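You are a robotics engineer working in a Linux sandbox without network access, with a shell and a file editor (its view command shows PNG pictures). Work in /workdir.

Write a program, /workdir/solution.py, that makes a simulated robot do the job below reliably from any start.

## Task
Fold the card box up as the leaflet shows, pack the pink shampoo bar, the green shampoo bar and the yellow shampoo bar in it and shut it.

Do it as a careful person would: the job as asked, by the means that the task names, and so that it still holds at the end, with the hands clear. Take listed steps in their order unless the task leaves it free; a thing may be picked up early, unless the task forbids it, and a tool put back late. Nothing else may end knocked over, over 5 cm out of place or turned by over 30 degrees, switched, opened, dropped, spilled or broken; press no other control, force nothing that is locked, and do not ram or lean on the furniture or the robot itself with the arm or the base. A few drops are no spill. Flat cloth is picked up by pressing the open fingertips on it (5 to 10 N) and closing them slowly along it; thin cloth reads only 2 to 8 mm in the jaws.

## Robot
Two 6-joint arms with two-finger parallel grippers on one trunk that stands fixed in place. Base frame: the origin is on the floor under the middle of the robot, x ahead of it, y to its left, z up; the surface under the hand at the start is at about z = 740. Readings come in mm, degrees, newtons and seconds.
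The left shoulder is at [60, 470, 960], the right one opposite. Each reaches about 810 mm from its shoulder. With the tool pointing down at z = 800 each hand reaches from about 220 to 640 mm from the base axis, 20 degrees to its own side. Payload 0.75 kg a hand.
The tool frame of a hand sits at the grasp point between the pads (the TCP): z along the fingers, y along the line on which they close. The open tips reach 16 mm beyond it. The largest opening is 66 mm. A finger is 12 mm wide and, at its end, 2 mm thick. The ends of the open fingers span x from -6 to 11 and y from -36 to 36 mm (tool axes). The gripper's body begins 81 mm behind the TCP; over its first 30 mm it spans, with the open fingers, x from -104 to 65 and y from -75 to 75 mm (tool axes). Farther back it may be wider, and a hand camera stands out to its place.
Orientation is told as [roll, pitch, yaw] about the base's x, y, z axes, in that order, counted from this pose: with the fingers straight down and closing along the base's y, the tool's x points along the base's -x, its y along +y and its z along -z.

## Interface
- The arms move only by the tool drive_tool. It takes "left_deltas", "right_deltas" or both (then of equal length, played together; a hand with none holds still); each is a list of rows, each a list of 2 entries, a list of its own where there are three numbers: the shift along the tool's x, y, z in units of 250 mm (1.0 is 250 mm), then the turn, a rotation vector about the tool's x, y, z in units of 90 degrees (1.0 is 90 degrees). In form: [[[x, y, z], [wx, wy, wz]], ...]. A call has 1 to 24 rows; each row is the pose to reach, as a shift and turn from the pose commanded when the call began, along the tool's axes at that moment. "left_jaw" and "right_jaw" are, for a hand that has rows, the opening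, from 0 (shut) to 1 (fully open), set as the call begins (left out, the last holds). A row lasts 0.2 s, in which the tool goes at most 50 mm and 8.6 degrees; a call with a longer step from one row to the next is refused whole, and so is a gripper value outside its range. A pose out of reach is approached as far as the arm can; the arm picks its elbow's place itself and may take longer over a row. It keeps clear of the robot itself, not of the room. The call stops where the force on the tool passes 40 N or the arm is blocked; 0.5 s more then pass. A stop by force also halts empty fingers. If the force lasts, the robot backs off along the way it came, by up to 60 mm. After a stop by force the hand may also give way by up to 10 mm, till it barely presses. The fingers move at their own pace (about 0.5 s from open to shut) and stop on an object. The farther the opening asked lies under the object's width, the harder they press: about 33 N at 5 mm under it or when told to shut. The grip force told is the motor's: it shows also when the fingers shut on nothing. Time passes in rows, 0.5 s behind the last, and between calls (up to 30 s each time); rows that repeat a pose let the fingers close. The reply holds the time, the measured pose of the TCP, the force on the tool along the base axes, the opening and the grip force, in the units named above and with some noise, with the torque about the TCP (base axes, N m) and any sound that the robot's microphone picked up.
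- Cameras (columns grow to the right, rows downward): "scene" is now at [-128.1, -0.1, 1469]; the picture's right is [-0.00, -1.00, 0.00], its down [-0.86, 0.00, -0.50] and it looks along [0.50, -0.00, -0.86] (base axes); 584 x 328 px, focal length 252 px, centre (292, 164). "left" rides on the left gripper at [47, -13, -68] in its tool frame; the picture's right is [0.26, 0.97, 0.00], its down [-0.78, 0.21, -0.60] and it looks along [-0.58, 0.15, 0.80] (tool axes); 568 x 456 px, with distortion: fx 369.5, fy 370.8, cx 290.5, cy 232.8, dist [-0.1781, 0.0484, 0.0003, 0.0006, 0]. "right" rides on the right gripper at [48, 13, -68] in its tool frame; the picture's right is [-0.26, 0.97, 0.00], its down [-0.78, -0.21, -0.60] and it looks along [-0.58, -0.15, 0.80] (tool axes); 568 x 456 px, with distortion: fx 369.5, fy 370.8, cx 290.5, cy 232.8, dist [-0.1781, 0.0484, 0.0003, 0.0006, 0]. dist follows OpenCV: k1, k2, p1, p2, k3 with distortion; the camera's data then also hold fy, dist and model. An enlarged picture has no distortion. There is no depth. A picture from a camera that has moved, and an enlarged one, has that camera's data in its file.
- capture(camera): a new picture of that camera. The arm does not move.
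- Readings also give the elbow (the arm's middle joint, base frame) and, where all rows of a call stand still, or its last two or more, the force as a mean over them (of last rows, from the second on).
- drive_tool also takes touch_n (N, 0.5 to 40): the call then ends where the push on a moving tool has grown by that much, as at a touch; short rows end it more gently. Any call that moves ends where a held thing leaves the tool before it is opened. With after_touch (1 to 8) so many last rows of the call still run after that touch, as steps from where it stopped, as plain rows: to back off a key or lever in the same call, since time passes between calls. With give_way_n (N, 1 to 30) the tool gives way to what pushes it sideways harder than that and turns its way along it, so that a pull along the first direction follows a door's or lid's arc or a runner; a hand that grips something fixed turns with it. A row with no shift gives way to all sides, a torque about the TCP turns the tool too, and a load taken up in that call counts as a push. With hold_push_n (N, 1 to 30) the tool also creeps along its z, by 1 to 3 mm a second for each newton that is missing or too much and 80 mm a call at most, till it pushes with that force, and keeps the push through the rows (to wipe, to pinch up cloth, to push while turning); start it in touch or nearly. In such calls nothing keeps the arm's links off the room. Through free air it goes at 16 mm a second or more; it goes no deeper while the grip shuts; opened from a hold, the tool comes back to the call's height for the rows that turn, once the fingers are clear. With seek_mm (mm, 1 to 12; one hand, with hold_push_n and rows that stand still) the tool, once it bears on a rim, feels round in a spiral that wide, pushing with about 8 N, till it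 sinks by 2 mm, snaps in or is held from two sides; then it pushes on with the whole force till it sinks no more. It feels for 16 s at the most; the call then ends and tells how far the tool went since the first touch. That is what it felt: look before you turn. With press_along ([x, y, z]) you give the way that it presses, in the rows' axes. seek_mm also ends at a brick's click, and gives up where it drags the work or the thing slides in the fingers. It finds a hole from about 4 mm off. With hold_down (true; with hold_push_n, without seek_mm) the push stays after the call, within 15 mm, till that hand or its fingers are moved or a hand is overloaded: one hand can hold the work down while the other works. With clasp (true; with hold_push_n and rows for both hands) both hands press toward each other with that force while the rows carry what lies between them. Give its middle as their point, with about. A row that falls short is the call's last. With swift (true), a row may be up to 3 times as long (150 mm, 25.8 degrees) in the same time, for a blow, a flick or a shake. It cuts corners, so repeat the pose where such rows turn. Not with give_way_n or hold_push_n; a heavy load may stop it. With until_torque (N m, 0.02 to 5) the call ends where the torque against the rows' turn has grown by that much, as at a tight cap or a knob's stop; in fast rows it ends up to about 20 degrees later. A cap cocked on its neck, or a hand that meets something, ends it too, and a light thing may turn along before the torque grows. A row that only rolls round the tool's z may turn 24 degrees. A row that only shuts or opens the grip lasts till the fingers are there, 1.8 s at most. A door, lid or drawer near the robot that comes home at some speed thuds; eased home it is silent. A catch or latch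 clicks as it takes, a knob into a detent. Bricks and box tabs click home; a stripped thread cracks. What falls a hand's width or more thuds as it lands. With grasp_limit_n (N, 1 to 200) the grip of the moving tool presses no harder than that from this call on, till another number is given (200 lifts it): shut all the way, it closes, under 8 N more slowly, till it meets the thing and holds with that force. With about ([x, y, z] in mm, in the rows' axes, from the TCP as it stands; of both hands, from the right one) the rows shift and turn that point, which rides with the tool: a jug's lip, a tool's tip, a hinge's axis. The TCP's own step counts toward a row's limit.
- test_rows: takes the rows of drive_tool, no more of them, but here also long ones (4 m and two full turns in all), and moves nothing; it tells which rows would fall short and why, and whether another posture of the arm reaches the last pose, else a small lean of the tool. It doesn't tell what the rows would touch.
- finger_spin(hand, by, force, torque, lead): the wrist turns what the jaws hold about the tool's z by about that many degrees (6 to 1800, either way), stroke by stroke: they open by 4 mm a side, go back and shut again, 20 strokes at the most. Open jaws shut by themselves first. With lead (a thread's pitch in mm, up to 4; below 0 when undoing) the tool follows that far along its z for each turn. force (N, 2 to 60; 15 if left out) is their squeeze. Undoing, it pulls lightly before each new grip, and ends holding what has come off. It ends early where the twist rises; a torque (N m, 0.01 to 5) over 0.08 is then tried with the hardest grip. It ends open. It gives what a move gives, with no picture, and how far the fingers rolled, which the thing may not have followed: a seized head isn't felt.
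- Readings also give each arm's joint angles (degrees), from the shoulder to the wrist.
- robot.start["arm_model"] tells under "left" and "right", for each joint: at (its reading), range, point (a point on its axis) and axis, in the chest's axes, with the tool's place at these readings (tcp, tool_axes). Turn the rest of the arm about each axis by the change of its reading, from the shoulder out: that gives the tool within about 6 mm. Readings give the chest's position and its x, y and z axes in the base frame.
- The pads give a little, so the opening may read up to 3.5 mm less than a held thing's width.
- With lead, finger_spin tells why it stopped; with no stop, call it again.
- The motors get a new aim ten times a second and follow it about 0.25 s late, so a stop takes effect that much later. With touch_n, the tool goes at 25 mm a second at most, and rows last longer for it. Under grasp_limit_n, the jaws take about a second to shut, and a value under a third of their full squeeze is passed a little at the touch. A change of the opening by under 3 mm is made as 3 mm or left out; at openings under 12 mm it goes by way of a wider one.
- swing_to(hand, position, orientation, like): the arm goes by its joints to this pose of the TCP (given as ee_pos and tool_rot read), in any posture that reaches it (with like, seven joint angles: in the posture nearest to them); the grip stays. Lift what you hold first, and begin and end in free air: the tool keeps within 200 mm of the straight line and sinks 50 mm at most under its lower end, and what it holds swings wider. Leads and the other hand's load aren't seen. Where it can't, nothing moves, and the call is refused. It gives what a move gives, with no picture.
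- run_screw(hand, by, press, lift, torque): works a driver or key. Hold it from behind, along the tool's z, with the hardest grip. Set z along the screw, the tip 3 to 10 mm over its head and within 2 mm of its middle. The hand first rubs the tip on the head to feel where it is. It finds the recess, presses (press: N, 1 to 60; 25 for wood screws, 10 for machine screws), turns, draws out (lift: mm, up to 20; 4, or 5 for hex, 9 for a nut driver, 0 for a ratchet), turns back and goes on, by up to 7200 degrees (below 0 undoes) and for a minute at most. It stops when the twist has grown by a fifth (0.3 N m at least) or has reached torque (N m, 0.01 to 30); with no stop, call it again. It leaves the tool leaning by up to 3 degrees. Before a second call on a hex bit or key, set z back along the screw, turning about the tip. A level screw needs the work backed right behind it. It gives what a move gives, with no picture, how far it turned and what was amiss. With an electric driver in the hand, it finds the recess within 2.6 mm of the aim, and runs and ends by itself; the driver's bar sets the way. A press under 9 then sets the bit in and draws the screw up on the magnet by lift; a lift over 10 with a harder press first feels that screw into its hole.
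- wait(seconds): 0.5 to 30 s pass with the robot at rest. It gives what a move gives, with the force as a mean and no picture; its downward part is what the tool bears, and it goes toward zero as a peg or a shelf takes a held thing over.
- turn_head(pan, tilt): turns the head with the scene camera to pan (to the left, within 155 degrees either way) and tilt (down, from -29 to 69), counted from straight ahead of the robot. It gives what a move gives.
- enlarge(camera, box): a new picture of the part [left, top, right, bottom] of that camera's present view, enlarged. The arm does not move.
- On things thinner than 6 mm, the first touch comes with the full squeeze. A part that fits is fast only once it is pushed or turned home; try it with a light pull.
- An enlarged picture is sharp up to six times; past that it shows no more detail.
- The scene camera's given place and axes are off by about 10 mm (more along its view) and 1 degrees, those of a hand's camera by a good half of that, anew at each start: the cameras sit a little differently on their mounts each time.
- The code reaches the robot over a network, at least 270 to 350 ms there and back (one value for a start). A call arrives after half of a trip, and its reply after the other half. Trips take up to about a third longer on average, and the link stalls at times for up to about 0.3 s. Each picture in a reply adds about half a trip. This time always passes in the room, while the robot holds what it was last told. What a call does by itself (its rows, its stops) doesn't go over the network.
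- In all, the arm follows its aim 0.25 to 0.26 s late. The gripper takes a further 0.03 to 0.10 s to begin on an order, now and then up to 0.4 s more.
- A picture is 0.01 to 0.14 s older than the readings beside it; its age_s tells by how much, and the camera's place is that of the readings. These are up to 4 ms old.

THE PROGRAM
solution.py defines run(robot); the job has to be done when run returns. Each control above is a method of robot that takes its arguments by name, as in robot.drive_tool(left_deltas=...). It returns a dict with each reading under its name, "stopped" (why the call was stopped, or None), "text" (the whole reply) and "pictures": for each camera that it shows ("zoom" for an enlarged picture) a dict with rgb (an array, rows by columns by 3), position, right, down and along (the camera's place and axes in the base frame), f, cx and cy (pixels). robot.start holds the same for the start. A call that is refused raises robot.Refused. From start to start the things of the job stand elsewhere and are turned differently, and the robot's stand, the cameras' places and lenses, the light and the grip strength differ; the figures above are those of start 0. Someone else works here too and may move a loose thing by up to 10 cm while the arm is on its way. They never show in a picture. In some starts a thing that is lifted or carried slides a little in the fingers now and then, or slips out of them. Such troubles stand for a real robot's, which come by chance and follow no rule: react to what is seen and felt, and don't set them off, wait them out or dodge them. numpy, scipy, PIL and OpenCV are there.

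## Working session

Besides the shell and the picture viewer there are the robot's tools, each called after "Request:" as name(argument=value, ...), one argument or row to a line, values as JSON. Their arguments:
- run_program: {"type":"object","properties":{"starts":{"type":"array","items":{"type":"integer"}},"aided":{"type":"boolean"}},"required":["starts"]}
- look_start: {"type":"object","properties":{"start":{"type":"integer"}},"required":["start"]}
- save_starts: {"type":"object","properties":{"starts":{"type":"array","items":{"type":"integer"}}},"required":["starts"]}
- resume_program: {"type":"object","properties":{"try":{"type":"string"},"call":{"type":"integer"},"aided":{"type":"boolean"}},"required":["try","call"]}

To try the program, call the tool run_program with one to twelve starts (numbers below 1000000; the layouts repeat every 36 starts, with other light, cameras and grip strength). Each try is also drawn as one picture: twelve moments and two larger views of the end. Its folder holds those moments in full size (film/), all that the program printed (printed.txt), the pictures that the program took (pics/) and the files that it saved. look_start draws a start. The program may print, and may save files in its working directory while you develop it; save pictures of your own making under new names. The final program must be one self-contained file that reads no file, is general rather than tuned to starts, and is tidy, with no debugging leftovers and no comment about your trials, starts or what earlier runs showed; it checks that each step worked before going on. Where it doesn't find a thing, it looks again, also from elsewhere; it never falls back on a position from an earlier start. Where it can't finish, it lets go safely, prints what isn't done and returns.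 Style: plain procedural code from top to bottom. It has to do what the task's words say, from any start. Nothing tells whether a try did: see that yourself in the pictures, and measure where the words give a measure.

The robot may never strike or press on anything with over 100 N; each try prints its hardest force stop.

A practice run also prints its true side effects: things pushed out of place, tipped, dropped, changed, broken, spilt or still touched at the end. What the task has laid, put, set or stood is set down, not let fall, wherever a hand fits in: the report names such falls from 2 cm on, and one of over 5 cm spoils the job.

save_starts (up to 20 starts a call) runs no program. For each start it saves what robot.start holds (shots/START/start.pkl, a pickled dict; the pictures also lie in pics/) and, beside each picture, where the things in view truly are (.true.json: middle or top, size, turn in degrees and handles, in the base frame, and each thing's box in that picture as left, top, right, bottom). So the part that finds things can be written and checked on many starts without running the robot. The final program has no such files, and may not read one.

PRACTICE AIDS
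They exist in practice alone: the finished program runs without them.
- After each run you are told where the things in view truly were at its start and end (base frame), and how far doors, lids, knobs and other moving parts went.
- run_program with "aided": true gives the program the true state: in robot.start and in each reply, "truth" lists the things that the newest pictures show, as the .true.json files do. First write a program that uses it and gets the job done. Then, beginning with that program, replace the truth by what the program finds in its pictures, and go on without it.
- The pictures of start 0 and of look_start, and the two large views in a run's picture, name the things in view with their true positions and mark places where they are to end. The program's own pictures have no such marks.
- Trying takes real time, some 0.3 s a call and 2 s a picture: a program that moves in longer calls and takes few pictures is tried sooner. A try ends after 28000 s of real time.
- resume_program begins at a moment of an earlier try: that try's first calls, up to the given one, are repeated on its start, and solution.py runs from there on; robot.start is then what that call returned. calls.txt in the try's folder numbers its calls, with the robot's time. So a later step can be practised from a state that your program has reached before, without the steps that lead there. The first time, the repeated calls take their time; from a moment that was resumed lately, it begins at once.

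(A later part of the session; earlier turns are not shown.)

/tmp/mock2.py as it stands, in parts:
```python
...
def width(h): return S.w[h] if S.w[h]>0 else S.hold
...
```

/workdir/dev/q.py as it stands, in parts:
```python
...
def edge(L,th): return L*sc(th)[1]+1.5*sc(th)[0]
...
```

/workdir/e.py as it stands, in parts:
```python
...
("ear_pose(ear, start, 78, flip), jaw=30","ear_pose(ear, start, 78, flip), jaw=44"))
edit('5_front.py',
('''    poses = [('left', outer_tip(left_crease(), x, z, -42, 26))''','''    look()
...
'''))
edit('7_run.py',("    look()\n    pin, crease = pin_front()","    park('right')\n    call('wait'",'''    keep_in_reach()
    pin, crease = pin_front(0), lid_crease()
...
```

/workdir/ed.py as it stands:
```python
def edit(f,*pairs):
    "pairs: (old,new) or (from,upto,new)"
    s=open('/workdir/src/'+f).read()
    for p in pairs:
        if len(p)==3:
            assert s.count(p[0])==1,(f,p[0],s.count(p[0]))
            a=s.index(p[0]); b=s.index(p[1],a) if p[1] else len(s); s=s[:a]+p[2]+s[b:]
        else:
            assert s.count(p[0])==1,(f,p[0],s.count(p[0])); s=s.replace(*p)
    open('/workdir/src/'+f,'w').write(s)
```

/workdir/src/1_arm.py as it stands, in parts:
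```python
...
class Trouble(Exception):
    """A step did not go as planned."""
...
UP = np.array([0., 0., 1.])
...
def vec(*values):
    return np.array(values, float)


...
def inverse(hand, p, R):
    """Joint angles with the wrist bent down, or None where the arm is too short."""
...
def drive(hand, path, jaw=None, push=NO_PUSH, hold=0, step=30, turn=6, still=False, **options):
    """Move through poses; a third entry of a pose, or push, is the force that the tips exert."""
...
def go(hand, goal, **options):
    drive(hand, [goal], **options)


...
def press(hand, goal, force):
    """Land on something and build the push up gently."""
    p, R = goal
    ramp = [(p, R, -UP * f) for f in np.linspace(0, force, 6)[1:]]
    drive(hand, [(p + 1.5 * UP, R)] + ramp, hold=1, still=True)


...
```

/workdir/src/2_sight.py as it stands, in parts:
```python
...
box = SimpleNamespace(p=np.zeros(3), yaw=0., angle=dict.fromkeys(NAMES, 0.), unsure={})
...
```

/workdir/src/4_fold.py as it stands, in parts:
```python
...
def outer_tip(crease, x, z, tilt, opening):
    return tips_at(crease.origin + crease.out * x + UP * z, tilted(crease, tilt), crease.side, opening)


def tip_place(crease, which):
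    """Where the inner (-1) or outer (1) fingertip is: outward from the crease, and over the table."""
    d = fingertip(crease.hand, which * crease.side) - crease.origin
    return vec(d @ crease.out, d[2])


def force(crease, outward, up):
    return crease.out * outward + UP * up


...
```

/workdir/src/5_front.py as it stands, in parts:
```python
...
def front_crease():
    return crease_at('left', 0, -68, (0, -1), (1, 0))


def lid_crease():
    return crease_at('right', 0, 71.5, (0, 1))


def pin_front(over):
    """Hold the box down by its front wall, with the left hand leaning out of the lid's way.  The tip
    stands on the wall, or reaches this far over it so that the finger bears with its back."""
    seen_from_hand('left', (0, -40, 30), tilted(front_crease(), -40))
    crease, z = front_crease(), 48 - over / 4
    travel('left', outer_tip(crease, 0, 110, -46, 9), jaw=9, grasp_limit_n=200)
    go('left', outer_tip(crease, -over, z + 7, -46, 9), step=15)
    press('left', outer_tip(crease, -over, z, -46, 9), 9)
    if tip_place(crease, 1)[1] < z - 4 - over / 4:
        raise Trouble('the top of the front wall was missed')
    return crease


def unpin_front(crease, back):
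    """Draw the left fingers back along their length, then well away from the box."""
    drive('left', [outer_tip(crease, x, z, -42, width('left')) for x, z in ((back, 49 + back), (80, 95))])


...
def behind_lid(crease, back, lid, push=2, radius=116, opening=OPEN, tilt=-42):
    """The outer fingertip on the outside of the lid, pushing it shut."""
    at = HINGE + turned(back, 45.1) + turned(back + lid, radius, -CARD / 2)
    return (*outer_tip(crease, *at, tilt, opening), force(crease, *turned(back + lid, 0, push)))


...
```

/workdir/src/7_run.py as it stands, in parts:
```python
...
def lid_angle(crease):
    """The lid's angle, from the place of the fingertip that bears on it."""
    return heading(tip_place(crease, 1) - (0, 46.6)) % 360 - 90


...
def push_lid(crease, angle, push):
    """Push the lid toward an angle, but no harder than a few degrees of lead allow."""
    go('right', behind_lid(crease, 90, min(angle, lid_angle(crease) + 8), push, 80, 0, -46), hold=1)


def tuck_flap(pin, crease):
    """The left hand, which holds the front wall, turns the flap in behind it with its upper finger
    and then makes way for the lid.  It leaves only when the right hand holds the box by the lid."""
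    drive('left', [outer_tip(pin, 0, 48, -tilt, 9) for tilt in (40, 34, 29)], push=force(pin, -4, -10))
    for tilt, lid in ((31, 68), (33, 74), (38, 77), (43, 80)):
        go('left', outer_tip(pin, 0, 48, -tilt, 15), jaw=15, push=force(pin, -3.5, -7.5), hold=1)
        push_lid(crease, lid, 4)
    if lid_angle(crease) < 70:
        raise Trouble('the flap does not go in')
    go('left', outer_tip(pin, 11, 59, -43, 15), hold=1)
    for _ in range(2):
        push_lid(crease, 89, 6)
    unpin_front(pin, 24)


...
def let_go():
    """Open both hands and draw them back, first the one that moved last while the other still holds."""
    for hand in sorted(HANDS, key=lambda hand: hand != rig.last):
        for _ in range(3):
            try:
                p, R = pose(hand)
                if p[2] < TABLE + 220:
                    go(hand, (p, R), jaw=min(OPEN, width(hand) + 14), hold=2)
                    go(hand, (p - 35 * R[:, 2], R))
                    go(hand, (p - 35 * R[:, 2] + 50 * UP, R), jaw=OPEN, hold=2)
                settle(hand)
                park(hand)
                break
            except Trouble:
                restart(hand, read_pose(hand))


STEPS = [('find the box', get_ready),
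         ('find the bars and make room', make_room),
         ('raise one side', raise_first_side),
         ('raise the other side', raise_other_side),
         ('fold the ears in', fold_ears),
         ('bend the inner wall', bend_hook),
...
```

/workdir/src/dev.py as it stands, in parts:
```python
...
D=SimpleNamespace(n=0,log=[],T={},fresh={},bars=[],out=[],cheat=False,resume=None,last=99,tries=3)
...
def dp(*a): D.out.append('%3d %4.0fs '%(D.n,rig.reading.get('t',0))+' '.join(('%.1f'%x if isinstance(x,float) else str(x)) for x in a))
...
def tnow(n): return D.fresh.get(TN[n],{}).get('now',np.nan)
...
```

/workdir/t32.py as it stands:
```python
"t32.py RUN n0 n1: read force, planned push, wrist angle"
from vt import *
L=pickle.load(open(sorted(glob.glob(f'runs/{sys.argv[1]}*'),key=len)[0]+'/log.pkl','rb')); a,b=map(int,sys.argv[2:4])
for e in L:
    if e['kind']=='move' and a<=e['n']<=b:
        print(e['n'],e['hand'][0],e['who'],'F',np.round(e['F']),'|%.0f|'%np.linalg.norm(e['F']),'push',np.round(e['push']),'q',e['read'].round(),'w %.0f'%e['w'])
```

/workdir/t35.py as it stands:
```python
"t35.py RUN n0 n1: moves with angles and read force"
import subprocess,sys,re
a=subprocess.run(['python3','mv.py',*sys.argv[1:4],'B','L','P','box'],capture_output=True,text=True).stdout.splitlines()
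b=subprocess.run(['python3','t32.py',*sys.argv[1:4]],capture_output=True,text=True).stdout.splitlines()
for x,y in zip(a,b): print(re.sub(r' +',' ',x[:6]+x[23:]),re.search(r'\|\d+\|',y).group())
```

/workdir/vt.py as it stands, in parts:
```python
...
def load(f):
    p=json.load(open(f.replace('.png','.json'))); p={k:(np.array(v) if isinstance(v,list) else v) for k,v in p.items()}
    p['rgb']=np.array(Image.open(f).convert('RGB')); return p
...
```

```bash
cd /workdir; export OMP_NUM_THREADS=1 OPENBLAS_NUM_THREADS=1; cat > t38.py <<'E'
from vt import *
import vt
for r in sorted(sum((glob.glob(f'runs/{a}*/log.pkl') for a in sys.argv[1:]),[])):
    L=pickle.load(open(r,'rb'))
    e=[e for e in L if e['kind']=='move' and e['who'].startswith('pin_front')][-1]
    box.p,box.yaw=e['est']; c=front_crease()
    print(r.split('/')[1][4:].ljust(9),box.p[:2].round(),round(box.yaw%360),' '.join(str(inverse('left',*outer_tip(c,0,48,-t,15))[[1,3,4,5]].round().astype(int)) for t in (43,50,56,62)))
E
python3 t38.py 102 093
cat > src/x3.py <<'E'


def exp():
    pin, crease = front_crease(), lid_crease()
    o, oc = pin.origin.copy(), crease.origin.copy()
    def centre(): return vec(*D.T['card box']['centre'][:2], 0)
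    c0 = centre()
    def state(): return '%5.1f %4.1f t%d' % (*(tip_place(pin, 1) - ((centre() - c0 - (pin.origin - o)) @ pin.out, 0)), D.T['card box']['tilt'])
    def free(x, t=43):
        go('left', outer_tip(pin, x + 3, 60, -t, 9), hold=1)
        s = state()
        return tip_place(pin, 1)[1] > 55 and D.T['card box']['tilt'] < 1, s
    go('right', behind_lid(crease, 90, 42, 2, 80, 0, -46), hold=1)
    def loosen(x, s):
        ok, t = free(x); s.append(t)
        for tilt in (50, 56, 62, 30, 62):
            if ok: break
            drive('left', [outer_tip(pin, x, 48, -a, 9) for a in (43, tilt)], push=force(pin, 0, -2), hold=1)
            ok, t = free(x); s.append('T%d ' % tilt + t)
        dp('EXP', ' | '.join(s)); return ok
    loosen(0, [])
    for F in (17, 20):
        for x in (1, 0, -1, 1, 0, -1, 1, 0):
            pin.origin = o + centre() - c0
            go('left', outer_tip(pin, x, 55, -46, 9), step=15)
            press('left', outer_tip(pin, x, 48, -46, 9), min(F, 9))
            s = [str(F), state()]
            drive('left', [outer_tip(pin, x, 48, -tilt, 9) for tilt in (40, 34, 29)], push=force(pin, -.1 * F, -F), hold=1)
            s.append(state())
            drive('left', [outer_tip(pin, x, 48, -tilt, 9) for tilt in (36, 43)], push=force(pin, 0, -7), hold=1)
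            s.append(state())
            if not loosen(x, s): return
STEPS[12]=('exp',exp)
E
python3 build.py x3 dev last=11 tries=1 at=102_start196:757
```

```text
start149  [334. -61.] 180 [ 35  76  27 -16] [ 36  96  31 -37] [ 37 108  37 -50] [ 39 116  44 -59]
start151  [331. -61.] 180 [ 35  76  27 -17] [ 36  96  31 -37] [ 37 108  37 -50] [ 39 116  44 -59]
start155  [328. -62.] 180 [ 34  77  26 -17] [ 35  97  31 -38] [ 37 109  37 -51] [ 39 117  44 -60]
start156  [332. -61.] 181 [ 34  77  26 -17] [ 35  98  30 -38] [ 37 110  36 -51] [ 39 118  43 -60]
start157  [331. -61.] 181 [ 34  79  25 -17] [ 35  99  30 -39] [ 37 111  36 -52] [ 39 119  43 -61]
start159  [352. -59.] 179 [ 36  72  30 -14] [ 37  90  33 -33] [ 39 102  38 -46] [ 41 110  44 -55]
start161  [333. -60.] 178 [ 35  75  29 -16] [ 36  93  32 -36] [ 38 105  38 -48] [ 40 113  45 -57]
start163  [338. -61.] 181 [ 35  76  27 -16] [ 36  96  31 -37] [ 37 108  37 -50] [ 39 116  43 -59]
start170  [332. -64.] 179 [ 35  75  28 -16] [ 36  95  31 -36] [ 38 107  37 -49] [ 40 115  44 -58]
start174  [332. -63.] 181 [ 35  77  26 -16] [ 35  98  30 -38] [ 37 110  36 -51] [ 39 118  43 -60]
start177  [329. -63.] 181 [ 34  78  26 -17] [ 35  98  30 -38] [ 37 110  36 -51] [ 39 118  43 -60]
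start178  [330. -60.] 180 [ 34  77  27 -17] [ 35  97  31 -38] [ 37 109  37 -51] [ 39 117  44 -60]
start184  [329. -62.] 181 [ 34  78  26 -17] [ 35  98  30 -38] [ 37 110  36 -51] [ 39 118  43 -60]
start186  [330. -62.] 180 [ 35  76  27 -17] [ 36  96  31 -37] [ 37 108  37 -50] [ 39 116  44 -59]
start188  [333. -55.] 180 [ 34  77  27 -18] [ 35  97  31 -38] [ 37 109  37 -51] [ 39 116  44 -60]
start189  [331. -59.] 180 [ 34  77  27 -17] [ 35  97  31 -38] [ 37 108  37 -51] [ 39 116  44 -59]
start190  [328. -61.] 180 [ 34  78  26 -17] [ 35  98  31 -38] [ 37 110  36 -51] [ 39 118  44 -60]
start194  [328. -61.] 180 [ 34  78  26 -18] [ 35  98  30 -39] [ 37 110  36 -51] [ 39 118  44 -60]
start196  [331. -63.] 179 [ 35  76  27 -16] [ 36  95  31 -36] [ 37 107  37 -49] [ 40 115  44 -58]
start198  [331. -64.] 181 [ 35  77  26 -16] [ 36  97  30 -37] [ 37 110  36 -50] [ 39 118  43 -60]
start200  [352. -59.] 179 [ 36  72  30 -14] [ 37  90  33 -33] [ 39 102  38 -46] [ 41 110  44 -55]
start201  [326. -59.] 179 [ 34  77  27 -18] [ 35  97  31 -38] [ 37 108  37 -51] [ 39 116  44 -60]
start203  [332. -61.] 180 [ 35  77  27 -17] [ 35  97  31 -38] [ 37 109  37 -51] [ 39 117  44 -60]
start204  [329. -60.] 180 [ 34  77  27 -17] [ 35  97  31 -38] [ 37 108  37 -51] [ 39 116  44 -59]
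resume 102_start196 call 757
2150 lines
```

Request:
resume_program(
  try="102_start196",
  call=757,
  aided=true,
)

```text
start 196: the program ran to its end; ended at 1784 s after 90 calls; force stops 0; side effects: bar box lid is still touched; picture: runs/104_start196/film.png
truly, at the start (base frame, mm): card box middle [399.0, -133.0, 741.0], turned 168.0 degrees; shampoo bar middle [439.0, 118.0, 759.0], turned 11.0 degrees; card box inside top [398.0, -134.0, 743.0], turned 168.0 degrees; shampoo bar middle [431.0, 208.0, 759.0], turned -3.0 degrees; shampoo bar middle [424.0, 297.0, 759.0], turned 8.0 degrees; card box right front ear middle [303.0, -13.0, 741.0], turned to -0.0 degrees (shut 90.0, open 0.0); card box front wall middle [419.0, -41.0, 741.0], turned to -0.0 degrees (shut 90.0, open 0.0); card box wall top middle [424.0, -15.0, 741.0], turned to -0.0 degrees (shut 90.0, open 0.0); card box right side middle [282.0, -108.0, 741.0], turned to 0.0 degrees (shut 90.0, open 0.0); card box inner wall middle [429.0, 9.0, 741.0], turned to 0.0 degrees (shut 90.0, open 0.0); drying board middle [431.0, 208.0, 744.0], turned 5.0 degrees; card box right back ear middle [263.0, -199.0, 741.0], turned to 0.0 degrees (shut 90.0, open 0.0); card box back wall middle [379.0, -225.0, 741.0], turned to -0.0 degrees (shut 90.0, open 0.0); card box left front ear middle [535.0, -63.0, 741.0], turned to -0.0 degrees (shut 90.0, open 0.0); card box left side middle [515.0, -158.0, 741.0], turned to 0.0 degrees (shut 90.0, open 0.0); card box left back ear middle [495.0, -250.0, 741.0], turned to 0.0 degrees (shut 90.0, open 0.0)
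truly, at the end (base frame, mm): card box middle [325.0, -46.0, 741.0], turned -179.0 degrees; shampoo bar middle [273.0, -44.0, 754.0], turned 91.0 degrees; card box inside top [325.0, -48.0, 743.0], turned -179.0 degrees; shampoo bar middle [330.0, -44.0, 754.0], turned 1.0 degrees; shampoo bar middle [381.0, -45.0, 754.0], turned 0.0 degrees; card box lid middle [326.0, -85.0, 841.0], turned to 41.4 degrees (shut 90.0, open 0.0); card box wall top middle [324.0, 23.0, 786.0], turned to 94.1 degrees (shut 90.0, open 0.0); card box front wall middle [324.0, 26.0, 764.0], turned to 89.4 degrees (shut 90.0, open 0.0); card box inner wall middle [324.0, 19.0, 764.0], turned to 85.0 degrees (shut 90.0, open 0.0); card box lid flap middle [325.0, -29.0, 893.0], turned to 65.5 degrees (shut 90.0, open 0.0); card box right lid wing middle [235.0, -71.0, 834.0], turned to 94.8 degrees (shut 90.0, open 0.0); card box back wall middle [326.0, -120.0, 764.0], turned to 83.1 degrees (shut 90.0, open 0.0); card box left lid wing middle [417.0, -68.0, 834.0], turned to 92.1 degrees (shut 90.0, open 0.0); card box left back ear middle [397.0, -113.0, 764.0], turned to 90.3 degrees (shut 90.0, open 0.0); card box left side middle [422.0, -45.0, 764.0], turned to 89.8 degrees (shut 90.0, open 0.0); card box right side middle [229.0, -47.0, 764.0], turned to 89.8 degrees (shut 90.0, open 0.0)
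truly, parts that move: card box right front ear turns from 90 (shut) to 0 (open) degrees: -0 at the start, -0 to -0 on the way, -0 at the end; card box front wall turns from 90 (shut) to 0 (open) degrees: -0 at the start, -0 to 90.6 on the way, 89.4 at the end; card box wall top turns from 90 (shut) to 0 (open) degrees: -0 at the start, -0 to 94.4 on the way, 94.1 at the end; card box right side turns from 90 (shut) to 0 (open) degrees: 0 at the start, 0 to 89.8 on the way, 89.8 at the end; card box inner wall turns from 90 (shut) to 0 (open) degrees: 0 at the start, 0 to 87 on the way, 85 at the end; card box right back ear turns from 90 (shut) to 0 (open) degrees: 0 at the start, 0 to 0 on the way, 0 at the end; card box back wall turns from 90 (shut) to 0 (open) degrees: -0 at the start, -0 to 90.6 on the way, 83.1 at the end; card box left front ear turns from 90 (shut) to 0 (open) degrees: -0 at the start, -0 to -0 on the way, -0 at the end
The box is folded, packed and shut.
```

```bash
cd /workdir; cut -c1-200 runs/104_start196/dbg.txt
```

```text
757 1634s ==== STEP 11 exp
767 1651s EXP  -3.9 57.1 t4 | T50  -3.3 57.6 t4 | T56  -3.7 58.2 t4 | T62  -3.1 56.9 t4 | T30  -1.7 58.7 t0
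772 1659s EXP 17 |  -0.1 49.0 t0 |  -0.9 48.0 t0 |   0.6 49.0 t0 |   2.9 59.7 t0
777 1667s EXP 17 |  -1.8 48.8 t0 |  -2.3 47.8 t0 |  -1.5 48.9 t0 |   2.3 58.7 t0
782 1676s EXP 17 |  -1.8 48.7 t0 |  -2.4 47.7 t0 |  -1.7 48.6 t0 |   0.4 56.3 t0
787 1684s EXP 17 |  -0.9 49.1 t0 |  -1.4 47.9 t0 |  -0.3 48.9 t0 |   1.9 59.1 t0
792 1692s EXP 17 |  -0.7 48.6 t0 |  -1.7 47.8 t0 |  -0.6 48.9 t0 |   3.6 57.6 t0
797 1701s EXP 17 |  -0.9 49.0 t0 |  -1.1 47.9 t0 |  -0.1 49.1 t0 |   3.3 60.1 t0
802 1709s EXP 17 |   1.4 49.0 t0 |   0.5 48.1 t0 |   0.8 49.0 t0 |   4.6 58.3 t0
807 1717s EXP 17 |   2.0 48.5 t0 |   2.1 48.0 t0 |   3.7 48.2 t0 |   6.4 60.0 t0
812 1726s EXP 20 |   1.4 49.0 t0 |   0.6 48.1 t0 |   2.0 49.1 t0 |   6.0 59.2 t0
817 1734s EXP 20 |  -0.9 48.7 t0 |  -1.2 47.9 t0 |  -0.4 48.5 t0 |   2.4 57.8 t0
822 1742s EXP 20 |  -0.8 48.8 t0 |  -1.2 47.9 t0 |  -0.4 48.9 t0 |   1.1 60.3 t0
827 1751s EXP 20 |   0.1 48.9 t0 |  -0.4 48.1 t0 |   1.0 49.1 t0 |   5.8 60.3 t0
832 1759s EXP 20 |   0.4 48.9 t0 |   0.0 47.8 t0 |   1.3 49.0 t0 |   3.1 61.5 t0
837 1768s EXP 20 |  -1.9 48.5 t0 |  -1.9 47.6 t0 |  -0.9 49.0 t0 |   0.8 59.8 t0
842 1776s EXP 20 |   0.6 49.0 t0 |  -0.1 47.9 t0 |   1.1 49.0 t0 |   3.4 60.3 t0
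847 1784s EXP 20 |   1.2 49.0 t0 |  -0.4 47.7 t0 |   0.2 48.9 t0 |   3.9 58.9 t0
847 1784s END F 89 T 94 I 85 B 83 L 41 P 66 s+ 90 w+ 95 f+ 90 b+ 90 s- 90 w- 92 f- 90 b- 90
```

```bash
cd /workdir; cat > src/x3.py <<'E'


def exp():
    pin, crease = front_crease(), lid_crease()
    def state(): return '%5.1f %4.1f t%d L%.0f/%.0f P%.0f' % (*tip_place(pin, 1), D.T['card box']['tilt'], tnow('lid'), lid_angle(crease), tnow('flap'))
    dp('EXP 0', state())
    for tilt in (56, 62, 35, 62):
        go('left', outer_tip(pin, 0, 48, -tilt, 15), push=force(pin, 0, -2), hold=1); dp('EXP tilt', tilt, state())
        go('left', outer_tip(pin, 3, 60, -tilt, 15), hold=1); dp('EXP lift', state())
        if tip_place(pin, 1)[1] > 56: break
    go('left', outer_tip(pin, 11, 59, -tilt, 15), hold=1); dp('EXP back', state())
    for _ in range(2):
        push_lid(crease, 89, 6); dp('EXP push', state())
STEPS[12]=('exp',exp)
E
python3 build.py x3 dev last=11 tries=1 at=102_start196:766
```

```text
resume 102_start196 call 766
2131 lines
```

Request:
resume_program(
  try="102_start196",
  call=766,
  aided=true,
)

```text
start 196: the program ran to its end; ended at 1658 s after 9 calls; force stops 0; side effects: bar box lid is still touched; picture: runs/105_start196/film.png
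truly, at the start (base frame, mm): card box middle [399.0, -133.0, 741.0], turned 168.0 degrees; shampoo bar middle [439.0, 118.0, 759.0], turned 11.0 degrees; card box inside top [398.0, -134.0, 743.0], turned 168.0 degrees; shampoo bar middle [431.0, 208.0, 759.0], turned -3.0 degrees; shampoo bar middle [424.0, 297.0, 759.0], turned 8.0 degrees; card box right front ear middle [303.0, -13.0, 741.0], turned to -0.0 degrees (shut 90.0, open 0.0); card box front wall middle [419.0, -41.0, 741.0], turned to -0.0 degrees (shut 90.0, open 0.0); card box wall top middle [424.0, -15.0, 741.0], turned to -0.0 degrees (shut 90.0, open 0.0); card box right side middle [282.0, -108.0, 741.0], turned to 0.0 degrees (shut 90.0, open 0.0); card box inner wall middle [429.0, 9.0, 741.0], turned to 0.0 degrees (shut 90.0, open 0.0); drying board middle [431.0, 208.0, 744.0], turned 5.0 degrees; card box right back ear middle [263.0, -199.0, 741.0], turned to 0.0 degrees (shut 90.0, open 0.0); card box back wall middle [379.0, -225.0, 741.0], turned to -0.0 degrees (shut 90.0, open 0.0); card box left front ear middle [535.0, -63.0, 741.0], turned to -0.0 degrees (shut 90.0, open 0.0); card box left side middle [515.0, -158.0, 741.0], turned to 0.0 degrees (shut 90.0, open 0.0); card box left back ear middle [495.0, -250.0, 741.0], turned to 0.0 degrees (shut 90.0, open 0.0)
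truly, at the end (base frame, mm): card box middle [329.0, -55.0, 741.0], turned -179.0 degrees; shampoo bar middle [277.0, -53.0, 754.0], turned 91.0 degrees; card box inside top [329.0, -57.0, 743.0], turned -179.0 degrees; shampoo bar middle [333.0, -53.0, 754.0], turned 1.0 degrees; shampoo bar middle [384.0, -52.0, 754.0], turned 1.0 degrees; card box lid middle [329.0, -62.0, 783.0], turned to 95.4 degrees (shut 90.0, open 0.0); card box wall top middle [328.0, 14.0, 786.0], turned to 94.9 degrees (shut 90.0, open 0.0); card box front wall middle [328.0, 17.0, 764.0], turned to 89.4 degrees (shut 90.0, open 0.0); card box inner wall middle [328.0, 10.0, 764.0], turned to 84.9 degrees (shut 90.0, open 0.0); card box lid flap middle [328.0, 5.0, 762.0], turned to 83.3 degrees (shut 90.0, open 0.0); card box back wall middle [330.0, -128.0, 764.0], turned to 87.4 degrees (shut 90.0, open 0.0); card box left lid wing middle [421.0, -58.0, 766.0], turned to 90.8 degrees (shut 90.0, open 0.0); card box left back ear middle [401.0, -122.0, 764.0], turned to 89.4 degrees (shut 90.0, open 0.0); card box right side middle [232.0, -57.0, 764.0], turned to 89.8 degrees (shut 90.0, open 0.0); card box left side middle [425.0, -53.0, 764.0], turned to 89.8 degrees (shut 90.0, open 0.0); drying board middle [431.0, 208.0, 744.0], turned 5.0 degrees
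truly, parts that move: card box right front ear turns from 90 (shut) to 0 (open) degrees: -0 at the start, -0 to -0 on the way, -0 at the end; card box front wall turns from 90 (shut) to 0 (open) degrees: -0 at the start, -0 to 90.6 on the way, 89.4 at the end; card box wall top turns from 90 (shut) to 0 (open) degrees: -0 at the start, -0 to 94.9 on the way, 94.9 at the end; card box right side turns from 90 (shut) to 0 (open) degrees: 0 at the start, 0 to 89.8 on the way, 89.8 at the end; card box inner wall turns from 90 (shut) to 0 (open) degrees: 0 at the start, 0 to 87 on the way, 84.9 at the end; card box right back ear turns from 90 (shut) to 0 (open) degrees: 0 at the start, 0 to 0 on the way, 0 at the end; card box back wall turns from 90 (shut) to 0 (open) degrees: -0 at the start, -0 to 90.6 on the way, 87.4 at the end; card box left front ear turns from 90 (shut) to 0 (open) degrees: -0 at the start, -0 to -0 on the way, -0 at the end
The box is folded, packed and shut.
```

```bash
cd /workdir; cut -c1-200 runs/105_start196/dbg.txt
```

```text
766 1646s ==== STEP 11 exp
766 1646s EXP 0   1.7 48.0 t0 L79/77 P122
767 1647s EXP tilt 56   2.1 48.2 t0 L79/78 P115
768 1648s EXP lift   7.5 50.1 t1 L84/78 P106
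769 1650s EXP tilt 62   2.4 48.1 t0 L86/81 P92
770 1651s EXP lift   6.0 52.2 t2 L86/80 P90
771 1653s EXP tilt 35   0.6 48.4 t0 L89/81 P89
772 1654s EXP lift   4.7 58.5 t0 L89/81 P89
773 1656s EXP back  10.0 59.4 t0 L89/82 P89
774 1657s EXP push  10.2 59.6 t0 L95/91 P83
775 1658s EXP push  10.3 59.7 t0 L95/91 P83
775 1658s END F 89 T 95 I 85 B 87 L 95 P 83 s+ 90 w+ 93 f+ 90 b+ 90 s- 90 w- 91 f- 90 b- 89
```

```bash
cd /workdir; cat > src/x3.py <<'E'


def exp():
    pin, crease = front_crease(), lid_crease()
    def state(): return '%5.1f %4.1f w%.0f y%.0f t%d L%.0f/%.0f P%.0f' % (*tip_place(pin, 1), width('left'), D.T['card box']['centre'][1], D.T['card box']['tilt'], tnow('lid'), lid_angle(crease), tnow('flap'))
    dp('EXP 0', state())
    def test(x=3):
        go('left', outer_tip(pin, x, 60, -43, width('left')), hold=1); dp('EXP lift', state())
        return tip_place(pin, 1)[1] > 56
    for x in (3, 6, 9):
        go('left', outer_tip(pin, x, 48, -43, 15), push=force(pin, 2, -6), hold=1); dp('EXP slide', x, state())
    if not test(11):
        pin.origin = pin.origin + pin.out * (tip_place(pin, 1)[0] - 3)
        go('left', outer_tip(pin, 0, 48, -43, 9), jaw=9, push=force(pin, 0, -2), hold=1); dp('EXP down', state())
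        go('left', outer_tip(pin, 0, 48, -28, 9), push=force(pin, 0, -2), hold=1); dp('EXP tilt', state())
        test()
STEPS[12]=('exp',exp)
E
python3 build.py x3 dev last=11 tries=1 at=102_start196:766
```

```text
resume 102_start196 call 766
2134 lines
```

Request:
resume_program(
  try="102_start196",
  call=766,
  aided=true,
)

```text
start 196: the program ran to its end; ended at 1655 s after 7 calls; force stops 0; side effects: bar box lid is still touched; picture: runs/106_start196/film.png
truly, at the start (base frame, mm): card box middle [399.0, -133.0, 741.0], turned 168.0 degrees; shampoo bar middle [439.0, 118.0, 759.0], turned 11.0 degrees; card box inside top [398.0, -134.0, 743.0], turned 168.0 degrees; shampoo bar middle [431.0, 208.0, 759.0], turned -3.0 degrees; shampoo bar middle [424.0, 297.0, 759.0], turned 8.0 degrees; card box right front ear middle [303.0, -13.0, 741.0], turned to -0.0 degrees (shut 90.0, open 0.0); card box front wall middle [419.0, -41.0, 741.0], turned to -0.0 degrees (shut 90.0, open 0.0); card box wall top middle [424.0, -15.0, 741.0], turned to -0.0 degrees (shut 90.0, open 0.0); card box right side middle [282.0, -108.0, 741.0], turned to 0.0 degrees (shut 90.0, open 0.0); card box inner wall middle [429.0, 9.0, 741.0], turned to 0.0 degrees (shut 90.0, open 0.0); drying board middle [431.0, 208.0, 744.0], turned 5.0 degrees; card box right back ear middle [263.0, -199.0, 741.0], turned to 0.0 degrees (shut 90.0, open 0.0); card box back wall middle [379.0, -225.0, 741.0], turned to -0.0 degrees (shut 90.0, open 0.0); card box left front ear middle [535.0, -63.0, 741.0], turned to -0.0 degrees (shut 90.0, open 0.0); card box left side middle [515.0, -158.0, 741.0], turned to 0.0 degrees (shut 90.0, open 0.0);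 card box left back ear middle [495.0, -250.0, 741.0], turned to 0.0 degrees (shut 90.0, open 0.0)
truly, at the end (base frame, mm): card box middle [329.0, -52.0, 741.0], turned -179.0 degrees; shampoo bar middle [277.0, -50.0, 754.0], turned 91.0 degrees; shampoo bar middle [333.0, -50.0, 754.0], turned 2.0 degrees; shampoo bar middle [384.0, -49.0, 754.0], turned 1.0 degrees; card box lid middle [329.0, -61.0, 795.0], turned to 86.4 degrees (shut 90.0, open 0.0); card box wall top middle [327.0, 16.0, 786.0], turned to 95.0 degrees (shut 90.0, open 0.0); card box lid flap middle [327.0, 7.0, 785.0], turned to 90.7 degrees (shut 90.0, open 0.0); card box front wall middle [327.0, 19.0, 764.0], turned to 89.4 degrees (shut 90.0, open 0.0); card box inner wall middle [327.0, 12.0, 764.0], turned to 84.1 degrees (shut 90.0, open 0.0); card box right lid wing middle [238.0, -58.0, 778.0], turned to 94.4 degrees (shut 90.0, open 0.0); card box left lid wing middle [420.0, -54.0, 778.0], turned to 91.8 degrees (shut 90.0, open 0.0); card box right side middle [232.0, -55.0, 764.0], turned to 89.8 degrees (shut 90.0, open 0.0); card box left side middle [425.0, -50.0, 764.0], turned to 89.8 degrees (shut 90.0, open 0.0); drying board middle [431.0, 208.0, 744.0], turned 5.0 degrees; box leaflet middle [753.0, -88.0, 873.0], turned -103.0 degrees
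truly, parts that move: card box right front ear turns from 90 (shut) to 0 (open) degrees: -0 at the start, -0 to -0 on the way, -0 at the end; card box front wall turns from 90 (shut) to 0 (open) degrees: -0 at the start, -0 to 89.4 on the way, 89.4 at the end; card box wall top turns from 90 (shut) to 0 (open) degrees: -0 at the start, -0 to 95 on the way, 95 at the end; card box right side turns from 90 (shut) to 0 (open) degrees: 0 at the start, 0 to 89.8 on the way, 89.8 at the end; card box inner wall turns from 90 (shut) to 0 (open) degrees: 0 at the start, 0 to 84.7 on the way, 84.1 at the end; card box right back ear turns from 90 (shut) to 0 (open) degrees: 0 at the start, 0 to 0 on the way, 0 at the end; card box back wall turns from 90 (shut) to 0 (open) degrees: -0 at the start, -0 to 89.6 on the way, 86.6 at the end; card box left front ear turns from 90 (shut) to 0 (open) degrees: -0 at the start, -0 to -0 on the way, -0 at the end
The box is folded, packed and shut.
```

```bash
cd /workdir; cut -c1-200 runs/106_start196/dbg.txt
```

```text
766 1646s ==== STEP 11 exp
766 1646s EXP 0   1.7 48.0 w13 y-55 t0 L79/77 P122
767 1647s EXP slide 3   3.4 47.9 w12 y-54 t0 L80/78 P118
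768 1648s EXP slide 6   5.1 47.8 w13 y-52 t0 L83/78 P112
769 1649s EXP slide 9   7.0 47.7 w13 y-50 t0 L83/78 P112
770 1651s EXP lift  13.4 50.7 w14 y-43 t1 L83/78 P115
771 1652s EXP down   0.6 48.1 w8 y-46 t0 L86/81 P103
772 1653s EXP tilt  -0.2 47.3 w9 y-52 t0 L86/81 P91
773 1655s EXP lift   2.0 60.6 w10 y-52 t0 L86/81 P91
773 1655s END F 89 T 95 I 84 B 87 L 86 P 91 s+ 90 w+ 94 f+ 90 b+ 90 s- 90 w- 92 f- 90 b- 90
```

```bash
cd /workdir; python3 - <<'E'
from ed import edit
edit('7_run.py',
('''def tuck_flap(pin, crease):
''','''def lift_off_front(pin, crease):
    """Lift the left fingertip off the front wall.  If it has dug into the card, so that the box holds
    it back, shut the fingers and lever it out against the lid's edge."""
    for _ in range(6):
        x, z = tip_place(pin, 1)
        go('left', outer_tip(pin, x + 10, z + 15, -43, width('left')), hold=1)
        if tip_place(pin, 1)[1] > z + 10:
            return
        go('left', outer_tip(pin, x, z, -43, 0), jaw=0, push=-2 * UP, hold=2)
        push_lid(crease, 89, 6)
        go('left', outer_tip(pin, x, z, -27, 0), push=-2 * UP, hold=1)
    raise Trouble('the left fingertip sticks in the front wall')


def tuck_flap(pin, crease):
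'''),
('''    go('left', outer_tip(pin, 11, 59, -43, 15), hold=1)
''','''    lift_off_front(pin, crease)
'''))
edit('5_front.py',
('''    go('left', outer_tip(crease, -over, z + 7, -46, 9), step=15)
    press('left', outer_tip(crease, -over, z, -46, 9), 9)
    if tip_place(crease, 1)[1] < z - 4 - over / 4:
        raise Trouble('the top of the front wall was missed')
    return crease
''','''    for _ in range(3):
        go('left', outer_tip(crease, -over, z + 7, -46, 9), step=15)
        press('left', outer_tip(crease, -over, z, -46, 9), 9)
        if tip_place(crease, 1)[1] > z - 4 - over / 4:
            return crease
        go('left', outer_tip(crease, 2 - over, z + 9, -46, 9))
        crease.origin = crease.origin - 2.5 * crease.out
    raise Trouble('the top of the front wall was missed')
'''))
E
cat > src/x3.py <<'E'


def exp():
    pin, crease = front_crease(), lid_crease()
    lift_off_front(pin, crease)
    for _ in range(2):
        push_lid(crease, 89, 6)
    unpin_front(pin, 24)
STEPS[12]=('exp',exp)
E
python3 build.py x3 dev last=11 tries=1 at=102_start196:766
```

```text
resume 102_start196 call 766
2143 lines
```

Request:
resume_program(
  try="102_start196",
  call=766,
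  aided=true,
)

```text
start 196: the program ran to its end; ended at 1657 s after 8 calls; force stops 0; side effects: bar box lid is still touched; picture: runs/107_start196/film.png
truly, at the start (base frame, mm): card box middle [399.0, -133.0, 741.0], turned 168.0 degrees; shampoo bar middle [439.0, 118.0, 759.0], turned 11.0 degrees; card box inside top [398.0, -134.0, 743.0], turned 168.0 degrees; shampoo bar middle [431.0, 208.0, 759.0], turned -3.0 degrees; shampoo bar middle [424.0, 297.0, 759.0], turned 8.0 degrees; card box right front ear middle [303.0, -13.0, 741.0], turned to -0.0 degrees (shut 90.0, open 0.0); card box front wall middle [419.0, -41.0, 741.0], turned to -0.0 degrees (shut 90.0, open 0.0); card box wall top middle [424.0, -15.0, 741.0], turned to -0.0 degrees (shut 90.0, open 0.0); card box right side middle [282.0, -108.0, 741.0], turned to 0.0 degrees (shut 90.0, open 0.0); card box inner wall middle [429.0, 9.0, 741.0], turned to 0.0 degrees (shut 90.0, open 0.0); drying board middle [431.0, 208.0, 744.0], turned 5.0 degrees; card box right back ear middle [263.0, -199.0, 741.0], turned to 0.0 degrees (shut 90.0, open 0.0); card box back wall middle [379.0, -225.0, 741.0], turned to -0.0 degrees (shut 90.0, open 0.0); card box left front ear middle [535.0, -63.0, 741.0], turned to -0.0 degrees (shut 90.0, open 0.0); card box left side middle [515.0, -158.0, 741.0], turned to 0.0 degrees (shut 90.0, open 0.0); card box left back ear middle [495.0, -250.0, 741.0], turned to 0.0 degrees (shut 90.0, open 0.0)
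truly, at the end (base frame, mm): card box middle [330.0, -56.0, 741.0], turned -179.0 degrees; shampoo bar middle [279.0, -53.0, 754.0], turned 90.0 degrees; card box inside top [330.0, -57.0, 743.0], turned -179.0 degrees; shampoo bar middle [335.0, -54.0, 754.0], turned 1.0 degrees; shampoo bar middle [385.0, -54.0, 754.0], turned 0.0 degrees; card box lid middle [330.0, -63.0, 783.0], turned to 95.4 degrees (shut 90.0, open 0.0); card box lid flap middle [329.0, 5.0, 762.0], turned to 83.8 degrees (shut 90.0, open 0.0); card box wall top middle [329.0, 13.0, 786.0], turned to 94.6 degrees (shut 90.0, open 0.0); card box inner wall middle [329.0, 9.0, 764.0], turned to 84.7 degrees (shut 90.0, open 0.0); card box front wall middle [329.0, 16.0, 764.0], turned to 89.4 degrees (shut 90.0, open 0.0); card box left lid wing middle [421.0, -60.0, 766.0], turned to 92.1 degrees (shut 90.0, open 0.0); card box right side middle [233.0, -57.0, 764.0], turned to 89.8 degrees (shut 90.0, open 0.0); card box left side middle [427.0, -55.0, 764.0], turned to 89.8 degrees (shut 90.0, open 0.0); drying board middle [431.0, 208.0, 744.0], turned 5.0 degrees; box leaflet middle [753.0, -88.0, 873.0], turned -103.0 degrees
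truly, parts that move: card box right front ear turns from 90 (shut) to 0 (open) degrees: -0 at the start, -0 to -0 on the way, -0 at the end; card box front wall turns from 90 (shut) to 0 (open) degrees: -0 at the start, -0 to 89.8 on the way, 89.4 at the end; card box wall top turns from 90 (shut) to 0 (open) degrees: -0 at the start, -0 to 95 on the way, 94.6 at the end; card box right side turns from 90 (shut) to 0 (open) degrees: 0 at the start, 0 to 89.8 on the way, 89.8 at the end; card box inner wall turns from 90 (shut) to 0 (open) degrees: 0 at the start, 0 to 84.7 on the way, 84.7 at the end; card box right back ear turns from 90 (shut) to 0 (open) degrees: 0 at the start, 0 to 0 on the way, 0 at the end; card box back wall turns from 90 (shut) to 0 (open) degrees: -0 at the start, -0 to 89.6 on the way, 87.4 at the end; card box left front ear turns from 90 (shut) to 0 (open) degrees: -0 at the start, -0 to -0 on the way, -0 at the end
The box is folded, packed and shut.
```

```bash
cd /workdir; export OMP_NUM_THREADS=1 OPENBLAS_NUM_THREADS=1; python3 t35.py 107_start196 766 800; python3 mv.py 093_start174 722 738 T L P box
```

```text
767 l tip 3 -76 57.2 err 3 -1 -10.0 w 13.6 f 0 B 86 L 83 P 113 box 6 -21 2 t2 |18|
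768 l tip -2 -70 47.2 err -2 -1 -0.9 w 0.0 f 28 B 87 L 86 P 91 box 1 -8 2 t0 |14|
769 r tip 0 -10 45.6 err 0 -2 -3.9 w 0.0 f 26 B 87 L 95 P 84 box 1 -7 2 t0 |6|
770 l tip -1 -70 47.9 err -1 -0 -0.1 w 0.0 f 26 B 87 L 95 P 84 box 1 -7 2 t0 |8|
771 l tip 2 -80 62.4 err 2 -0 -0.5 w 0.0 f 26 B 87 L 95 P 84 box 1 -7 2 t0 |10|
772 r tip 0 -10 45.5 err 0 -2 -3.9 w 0.0 f 25 B 87 L 95 P 84 box 1 -7 2 t0 |7|
773 r tip 0 -10 45.5 err 0 -2 -3.9 w 0.0 f 26 B 87 L 95 P 84 box 1 -7 2 t0 |7|
774 l tip 0 -146 94.9 err 0 2 -0.1 w 0.0 f 26 B 87 L 95 P 84 box 1 -7 2 t0 |8|
722 r bring_lid_o:1907 tip   -0    2  86.5 err  -0   1  2.2 w  0.0 f 26 T 93 L 60 P 60 box 5 -6 0 t0
723 l shut_lid:1920    tip   -5  -67  51.3 err  -5  -3  1.1 w  8.3 f  0 T 94 L 60 P 100 box 1 -9 0 t0
724 r shut_lid:1922    tip   -4   -2  84.6 err  -4   1  6.5 w  0.0 f 25 T 94 L 61 P 100 box 1 -9 0 t0
725 r shut_lid:1922    tip   -4   -6  70.5 err  -4  -1  0.4 w  0.0 f 26 T 94 L 73 P 112 box 1 -9 0 t0
726 r shut_lid:1922    tip   -4   -6  67.2 err  -4   0  2.4 w  0.0 f 26 T 94 L 76 P 111 box 1 -9 0 t0
727 l shut_lid:1926    tip   -5  -67  50.7 err  -5  -3  0.5 w  6.7 f  0 T 94 L 76 P 110 box 1 -9 0 t0
728 r shut_lid:1927    tip   -4   -7  65.1 err  -4   1  6.1 w  0.0 f 26 T 94 L 77 P 109 box 1 -9 0 t0
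729 l shut_lid:1926    tip   -5  -67  52.0 err  -5  -4  0.4 w  9.4 f  0 T 95 L 76 P 115 box 1 -9 0 t0
730 r shut_lid:1927    tip   -4   -7  65.3 err  -4   1  7.8 w  0.0 f 26 T 95 L 77 P 114 box 1 -9 1 t0
731 l shut_lid:1926    tip   -6  -67  53.0 err  -6  -5 -0.2 w 11.8 f  0 T 95 L 76 P 119 box -0 -9 1 t0
732 r shut_lid:1927    tip   -5   -7  66.1 err  -5   1  8.3 w  0.0 f 26 T 95 L 76 P 119 box -0 -9 1 t0
733 l shut_lid:1926    tip   -7  -67  54.4 err  -7  -7 -0.7 w 16.0 f  0 T 95 L 76 P 123 box -1 -11 1 t0
734 r shut_lid:1927    tip   -6   -7  68.1 err  -6   1  8.8 w  0.0 f 26 T 95 L 76 P 124 box -1 -11 1 t0
735 l shut_lid:1928    tip   -5  -70  48.7 err  -5  -2  0.7 w  0.0 f 24 T 95 L 82 P 95 box 1 -7 1 t0
736 l unpin_front:1497 tip    1 -149  91.9 err   1  -1 -3.0 w  0.0 f 24 T 95 L 89 P 90 box 7 -105 0 t19
737 l shut_lid:1930    tip   -9 -139 202.7 err   3  -3 -6.6 w  0.0 f 24 T 67 L 52 P 72 box -20 -160 1 t78
738 l shut_lid:1930    tip   12 -534 276.4 err  -1  -1  2.3 w 65.9 f  0 T nan L nan P nan box 34 -542 21 t128
```

```bash
cd /workdir; python3 - <<'E'
from ed import edit
edit('7_run.py',
('''    it back, shut the fingers and lever it out against the lid's edge."""
    for _ in range(6):
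''','''    it back, lever it out against the lid's edge, or wedge it out by pressing the lid home."""
    for opening in (9, 9, 0, 0, 0, 0):
'''),
('''outer_tip(pin, x, z, -43, 0), jaw=0,''','''outer_tip(pin, x, z, -43, opening), jaw=opening,'''),
('''outer_tip(pin, x, z, -27, 0)''','''outer_tip(pin, x, z, -27, opening)'''))
E
python3 build.py x3 dev last=11 tries=1 at=093_start174:734
```

```text
resume 093_start174 call 734
2143 lines
```

Request:
resume_program(
  try="093_start174",
  call=734,
  aided=true,
)

```text
start 174: the program ran to its end; ended at 1651 s after 8 calls; force stops 0; side effects: bar box lid is still touched; picture: runs/108_start174/film.png
truly, at the start (base frame, mm): card box middle [292.0, -107.0, 741.0], turned 145.0 degrees; shampoo bar middle [596.0, 208.0, 759.0], turned 124.0 degrees; card box inside top [291.0, -109.0, 743.0], turned 145.0 degrees; shampoo bar middle [516.0, 165.0, 759.0], turned 110.0 degrees; shampoo bar middle [437.0, 122.0, 759.0], turned 121.0 degrees; card box left side middle [389.0, -176.0, 741.0], turned to 0.0 degrees (shut 90.0, open 0.0); card box front wall middle [346.0, -30.0, 741.0], turned to -0.0 degrees (shut 90.0, open 0.0); card box back wall middle [238.0, -184.0, 741.0], turned to -0.0 degrees (shut 90.0, open 0.0); card box left front ear middle [445.0, -97.0, 741.0], turned to -0.0 degrees (shut 90.0, open 0.0); card box wall top middle [361.0, -9.0, 741.0], turned to -0.0 degrees (shut 90.0, open 0.0); card box left back ear middle [335.0, -252.0, 741.0], turned to 0.0 degrees (shut 90.0, open 0.0); card box inner wall middle [376.0, 12.0, 741.0], turned to -0.0 degrees (shut 90.0, open 0.0); card box right side middle [195.0, -39.0, 741.0], turned to 0.0 degrees (shut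 90.0, open 0.0); card box right front ear middle [251.0, 40.0, 741.0], turned to -0.0 degrees (shut 90.0, open 0.0); card box lid middle [186.0, -257.0, 741.0], turned to -0.0 degrees (shut 90.0, open 0.0); card box left lid wing middle [274.0, -322.0, 741.0], turned to 0.0 degrees (shut 90.0, open 0.0)
truly, at the end (base frame, mm): card box middle [328.0, -50.0, 741.0], turned -179.0 degrees; shampoo bar middle [376.0, -48.0, 754.0], turned 91.0 degrees; card box inside top [328.0, -51.0, 743.0], turned -179.0 degrees; shampoo bar middle [326.0, -51.0, 754.0], turned -179.0 degrees; shampoo bar middle [276.0, -53.0, 754.0], turned -179.0 degrees; card box lid middle [328.0, -56.0, 783.0], turned to 95.0 degrees (shut 90.0, open 0.0); card box back wall middle [330.0, -122.0, 764.0], turned to 87.9 degrees (shut 90.0, open 0.0); card box lid flap middle [327.0, 11.0, 762.0], turned to 84.7 degrees (shut 90.0, open 0.0); card box wall top middle [326.0, 19.0, 786.0], turned to 94.8 degrees (shut 90.0, open 0.0); card box inner wall middle [326.0, 15.0, 764.0], turned to 84.3 degrees (shut 90.0, open 0.0); card box front wall middle [326.0, 22.0, 764.0], turned to 89.4 degrees (shut 90.0, open 0.0); card box left lid wing middle [419.0, -52.0, 766.0], turned to 94.7 degrees (shut 90.0, open 0.0); card box left back ear middle [401.0, -117.0, 764.0], turned to 89.4 degrees (shut 90.0, open 0.0); card box left side middle [425.0, -48.0, 764.0], turned to 89.8 degrees (shut 90.0, open 0.0); card box right side middle [231.0, -52.0, 764.0], turned to 89.8 degrees (shut 90.0, open 0.0); drying board middle [516.0, 165.0, 744.0], turned 118.0 degrees
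truly, parts that move: card box left side turns from 90 (shut) to 0 (open) degrees: 0 at the start, 0 to 89.8 on the way, 89.8 at the end; card box front wall turns from 90 (shut) to 0 (open) degrees: -0 at the start, -0 to 90.6 on the way, 89.4 at the end; card box back wall turns from 90 (shut) to 0 (open) degrees: -0 at the start, -0 to 91 on the way, 87.9 at the end; card box left front ear turns from 90 (shut) to 0 (open) degrees: -0 at the start, -0 to -0 on the way, -0 at the end; card box wall top turns from 90 (shut) to 0 (open) degrees: -0 at the start, -0 to 95.1 on the way, 94.8 at the end; card box left back ear turns from 90 (shut) to 0 (open) degrees: 0 at the start, 0 to 99 on the way, 89.4 at the end; card box inner wall turns from 90 (shut) to 0 (open) degrees: -0 at the start, -0 to 86.2 on the way, 84.3 at the end; card box right side turns from 90 (shut) to 0 (open) degrees: 0 at the start, 0 to 89.8 on the way, 89.8 at the end
The box is folded, packed and shut.
```

```bash
cd /workdir; export OMP_NUM_THREADS=1 OPENBLAS_NUM_THREADS=1; python3 t35.py 108_start174 734 800
```

```text
735 l tip 1 -80 61.5 err 1 -3 -8.4 w 20.4 f 0 B 86 L 80 P 123 box 7 -27 0 t2 |19|
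736 l tip -2 -73 52.1 err -2 -4 -0.1 w 8.7 f 0 B 86 L 84 P 101 box 4 -14 0 t0 |13|
737 r tip -2 -11 53.9 err -2 -3 2.1 w 0.0 f 26 B 87 L 90 P 96 box 4 -14 0 t0 |6|
738 l tip -2 -70 52.0 err -2 -1 0.8 w 9.7 f 0 B 87 L 95 P 84 box 4 -13 0 t0 |10|
739 l tip 2 -81 67.9 err 2 -0 -0.2 w 9.9 f 0 B 87 L 95 P 84 box 4 -13 0 t0 |9|
740 r tip -1 -9 46.3 err -1 -1 -3.1 w 0.0 f 25 B 88 L 95 P 85 box 4 -13 0 t0 |10|
741 r tip -1 -9 46.3 err -1 -1 -3.1 w 0.0 f 26 B 88 L 95 P 85 box 4 -13 0 t0 |8|
742 l tip 1 -144 98.4 err 1 -0 0.0 w 9.9 f 0 B 88 L 95 P 85 box 4 -13 0 t0 |9|
```

```bash
cd /workdir
cp -r src bak/src_108; python3 build.py; awk 'length>120' solution.py | wc -l; python3 -m pyflakes solution.py 2>&1 | head; export OMP_NUM_THREADS=1 OPENBLAS_NUM_THREADS=1; cp solution.py bak/solution_109.py; cat ends.py
```

```text
2031 lines
0
python3.13: No module named pyflakes
"ends.py RUN: contact sheet of the last head close-up of each try -> m.png"
import sys,glob,os
from PIL import Image,ImageDraw
D=sorted(glob.glob(f'runs/{sys.argv[1]}_*'),key=lambda d:int(d.split('start')[1]))
S=Image.new('RGB',(4*400,((len(D)+3)//4)*300))
for k,d in enumerate(D):
    f=sorted(glob.glob(d+'/pics/*zoom*.png'),key=lambda f:int(os.path.basename(f).split('_')[0]))[-1]
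    im=Image.open(f).convert('RGB'); w,h=im.size; im=im.crop(((w-h*4//3)//2,0,(w+h*4//3)//2,h)).resize((400,300),Image.LANCZOS)
    ImageDraw.Draw(im).text((4,4),d[5:],fill='yellow'); S.paste(im,(k%4*400,k//4*300))
S.save('m.png')
```

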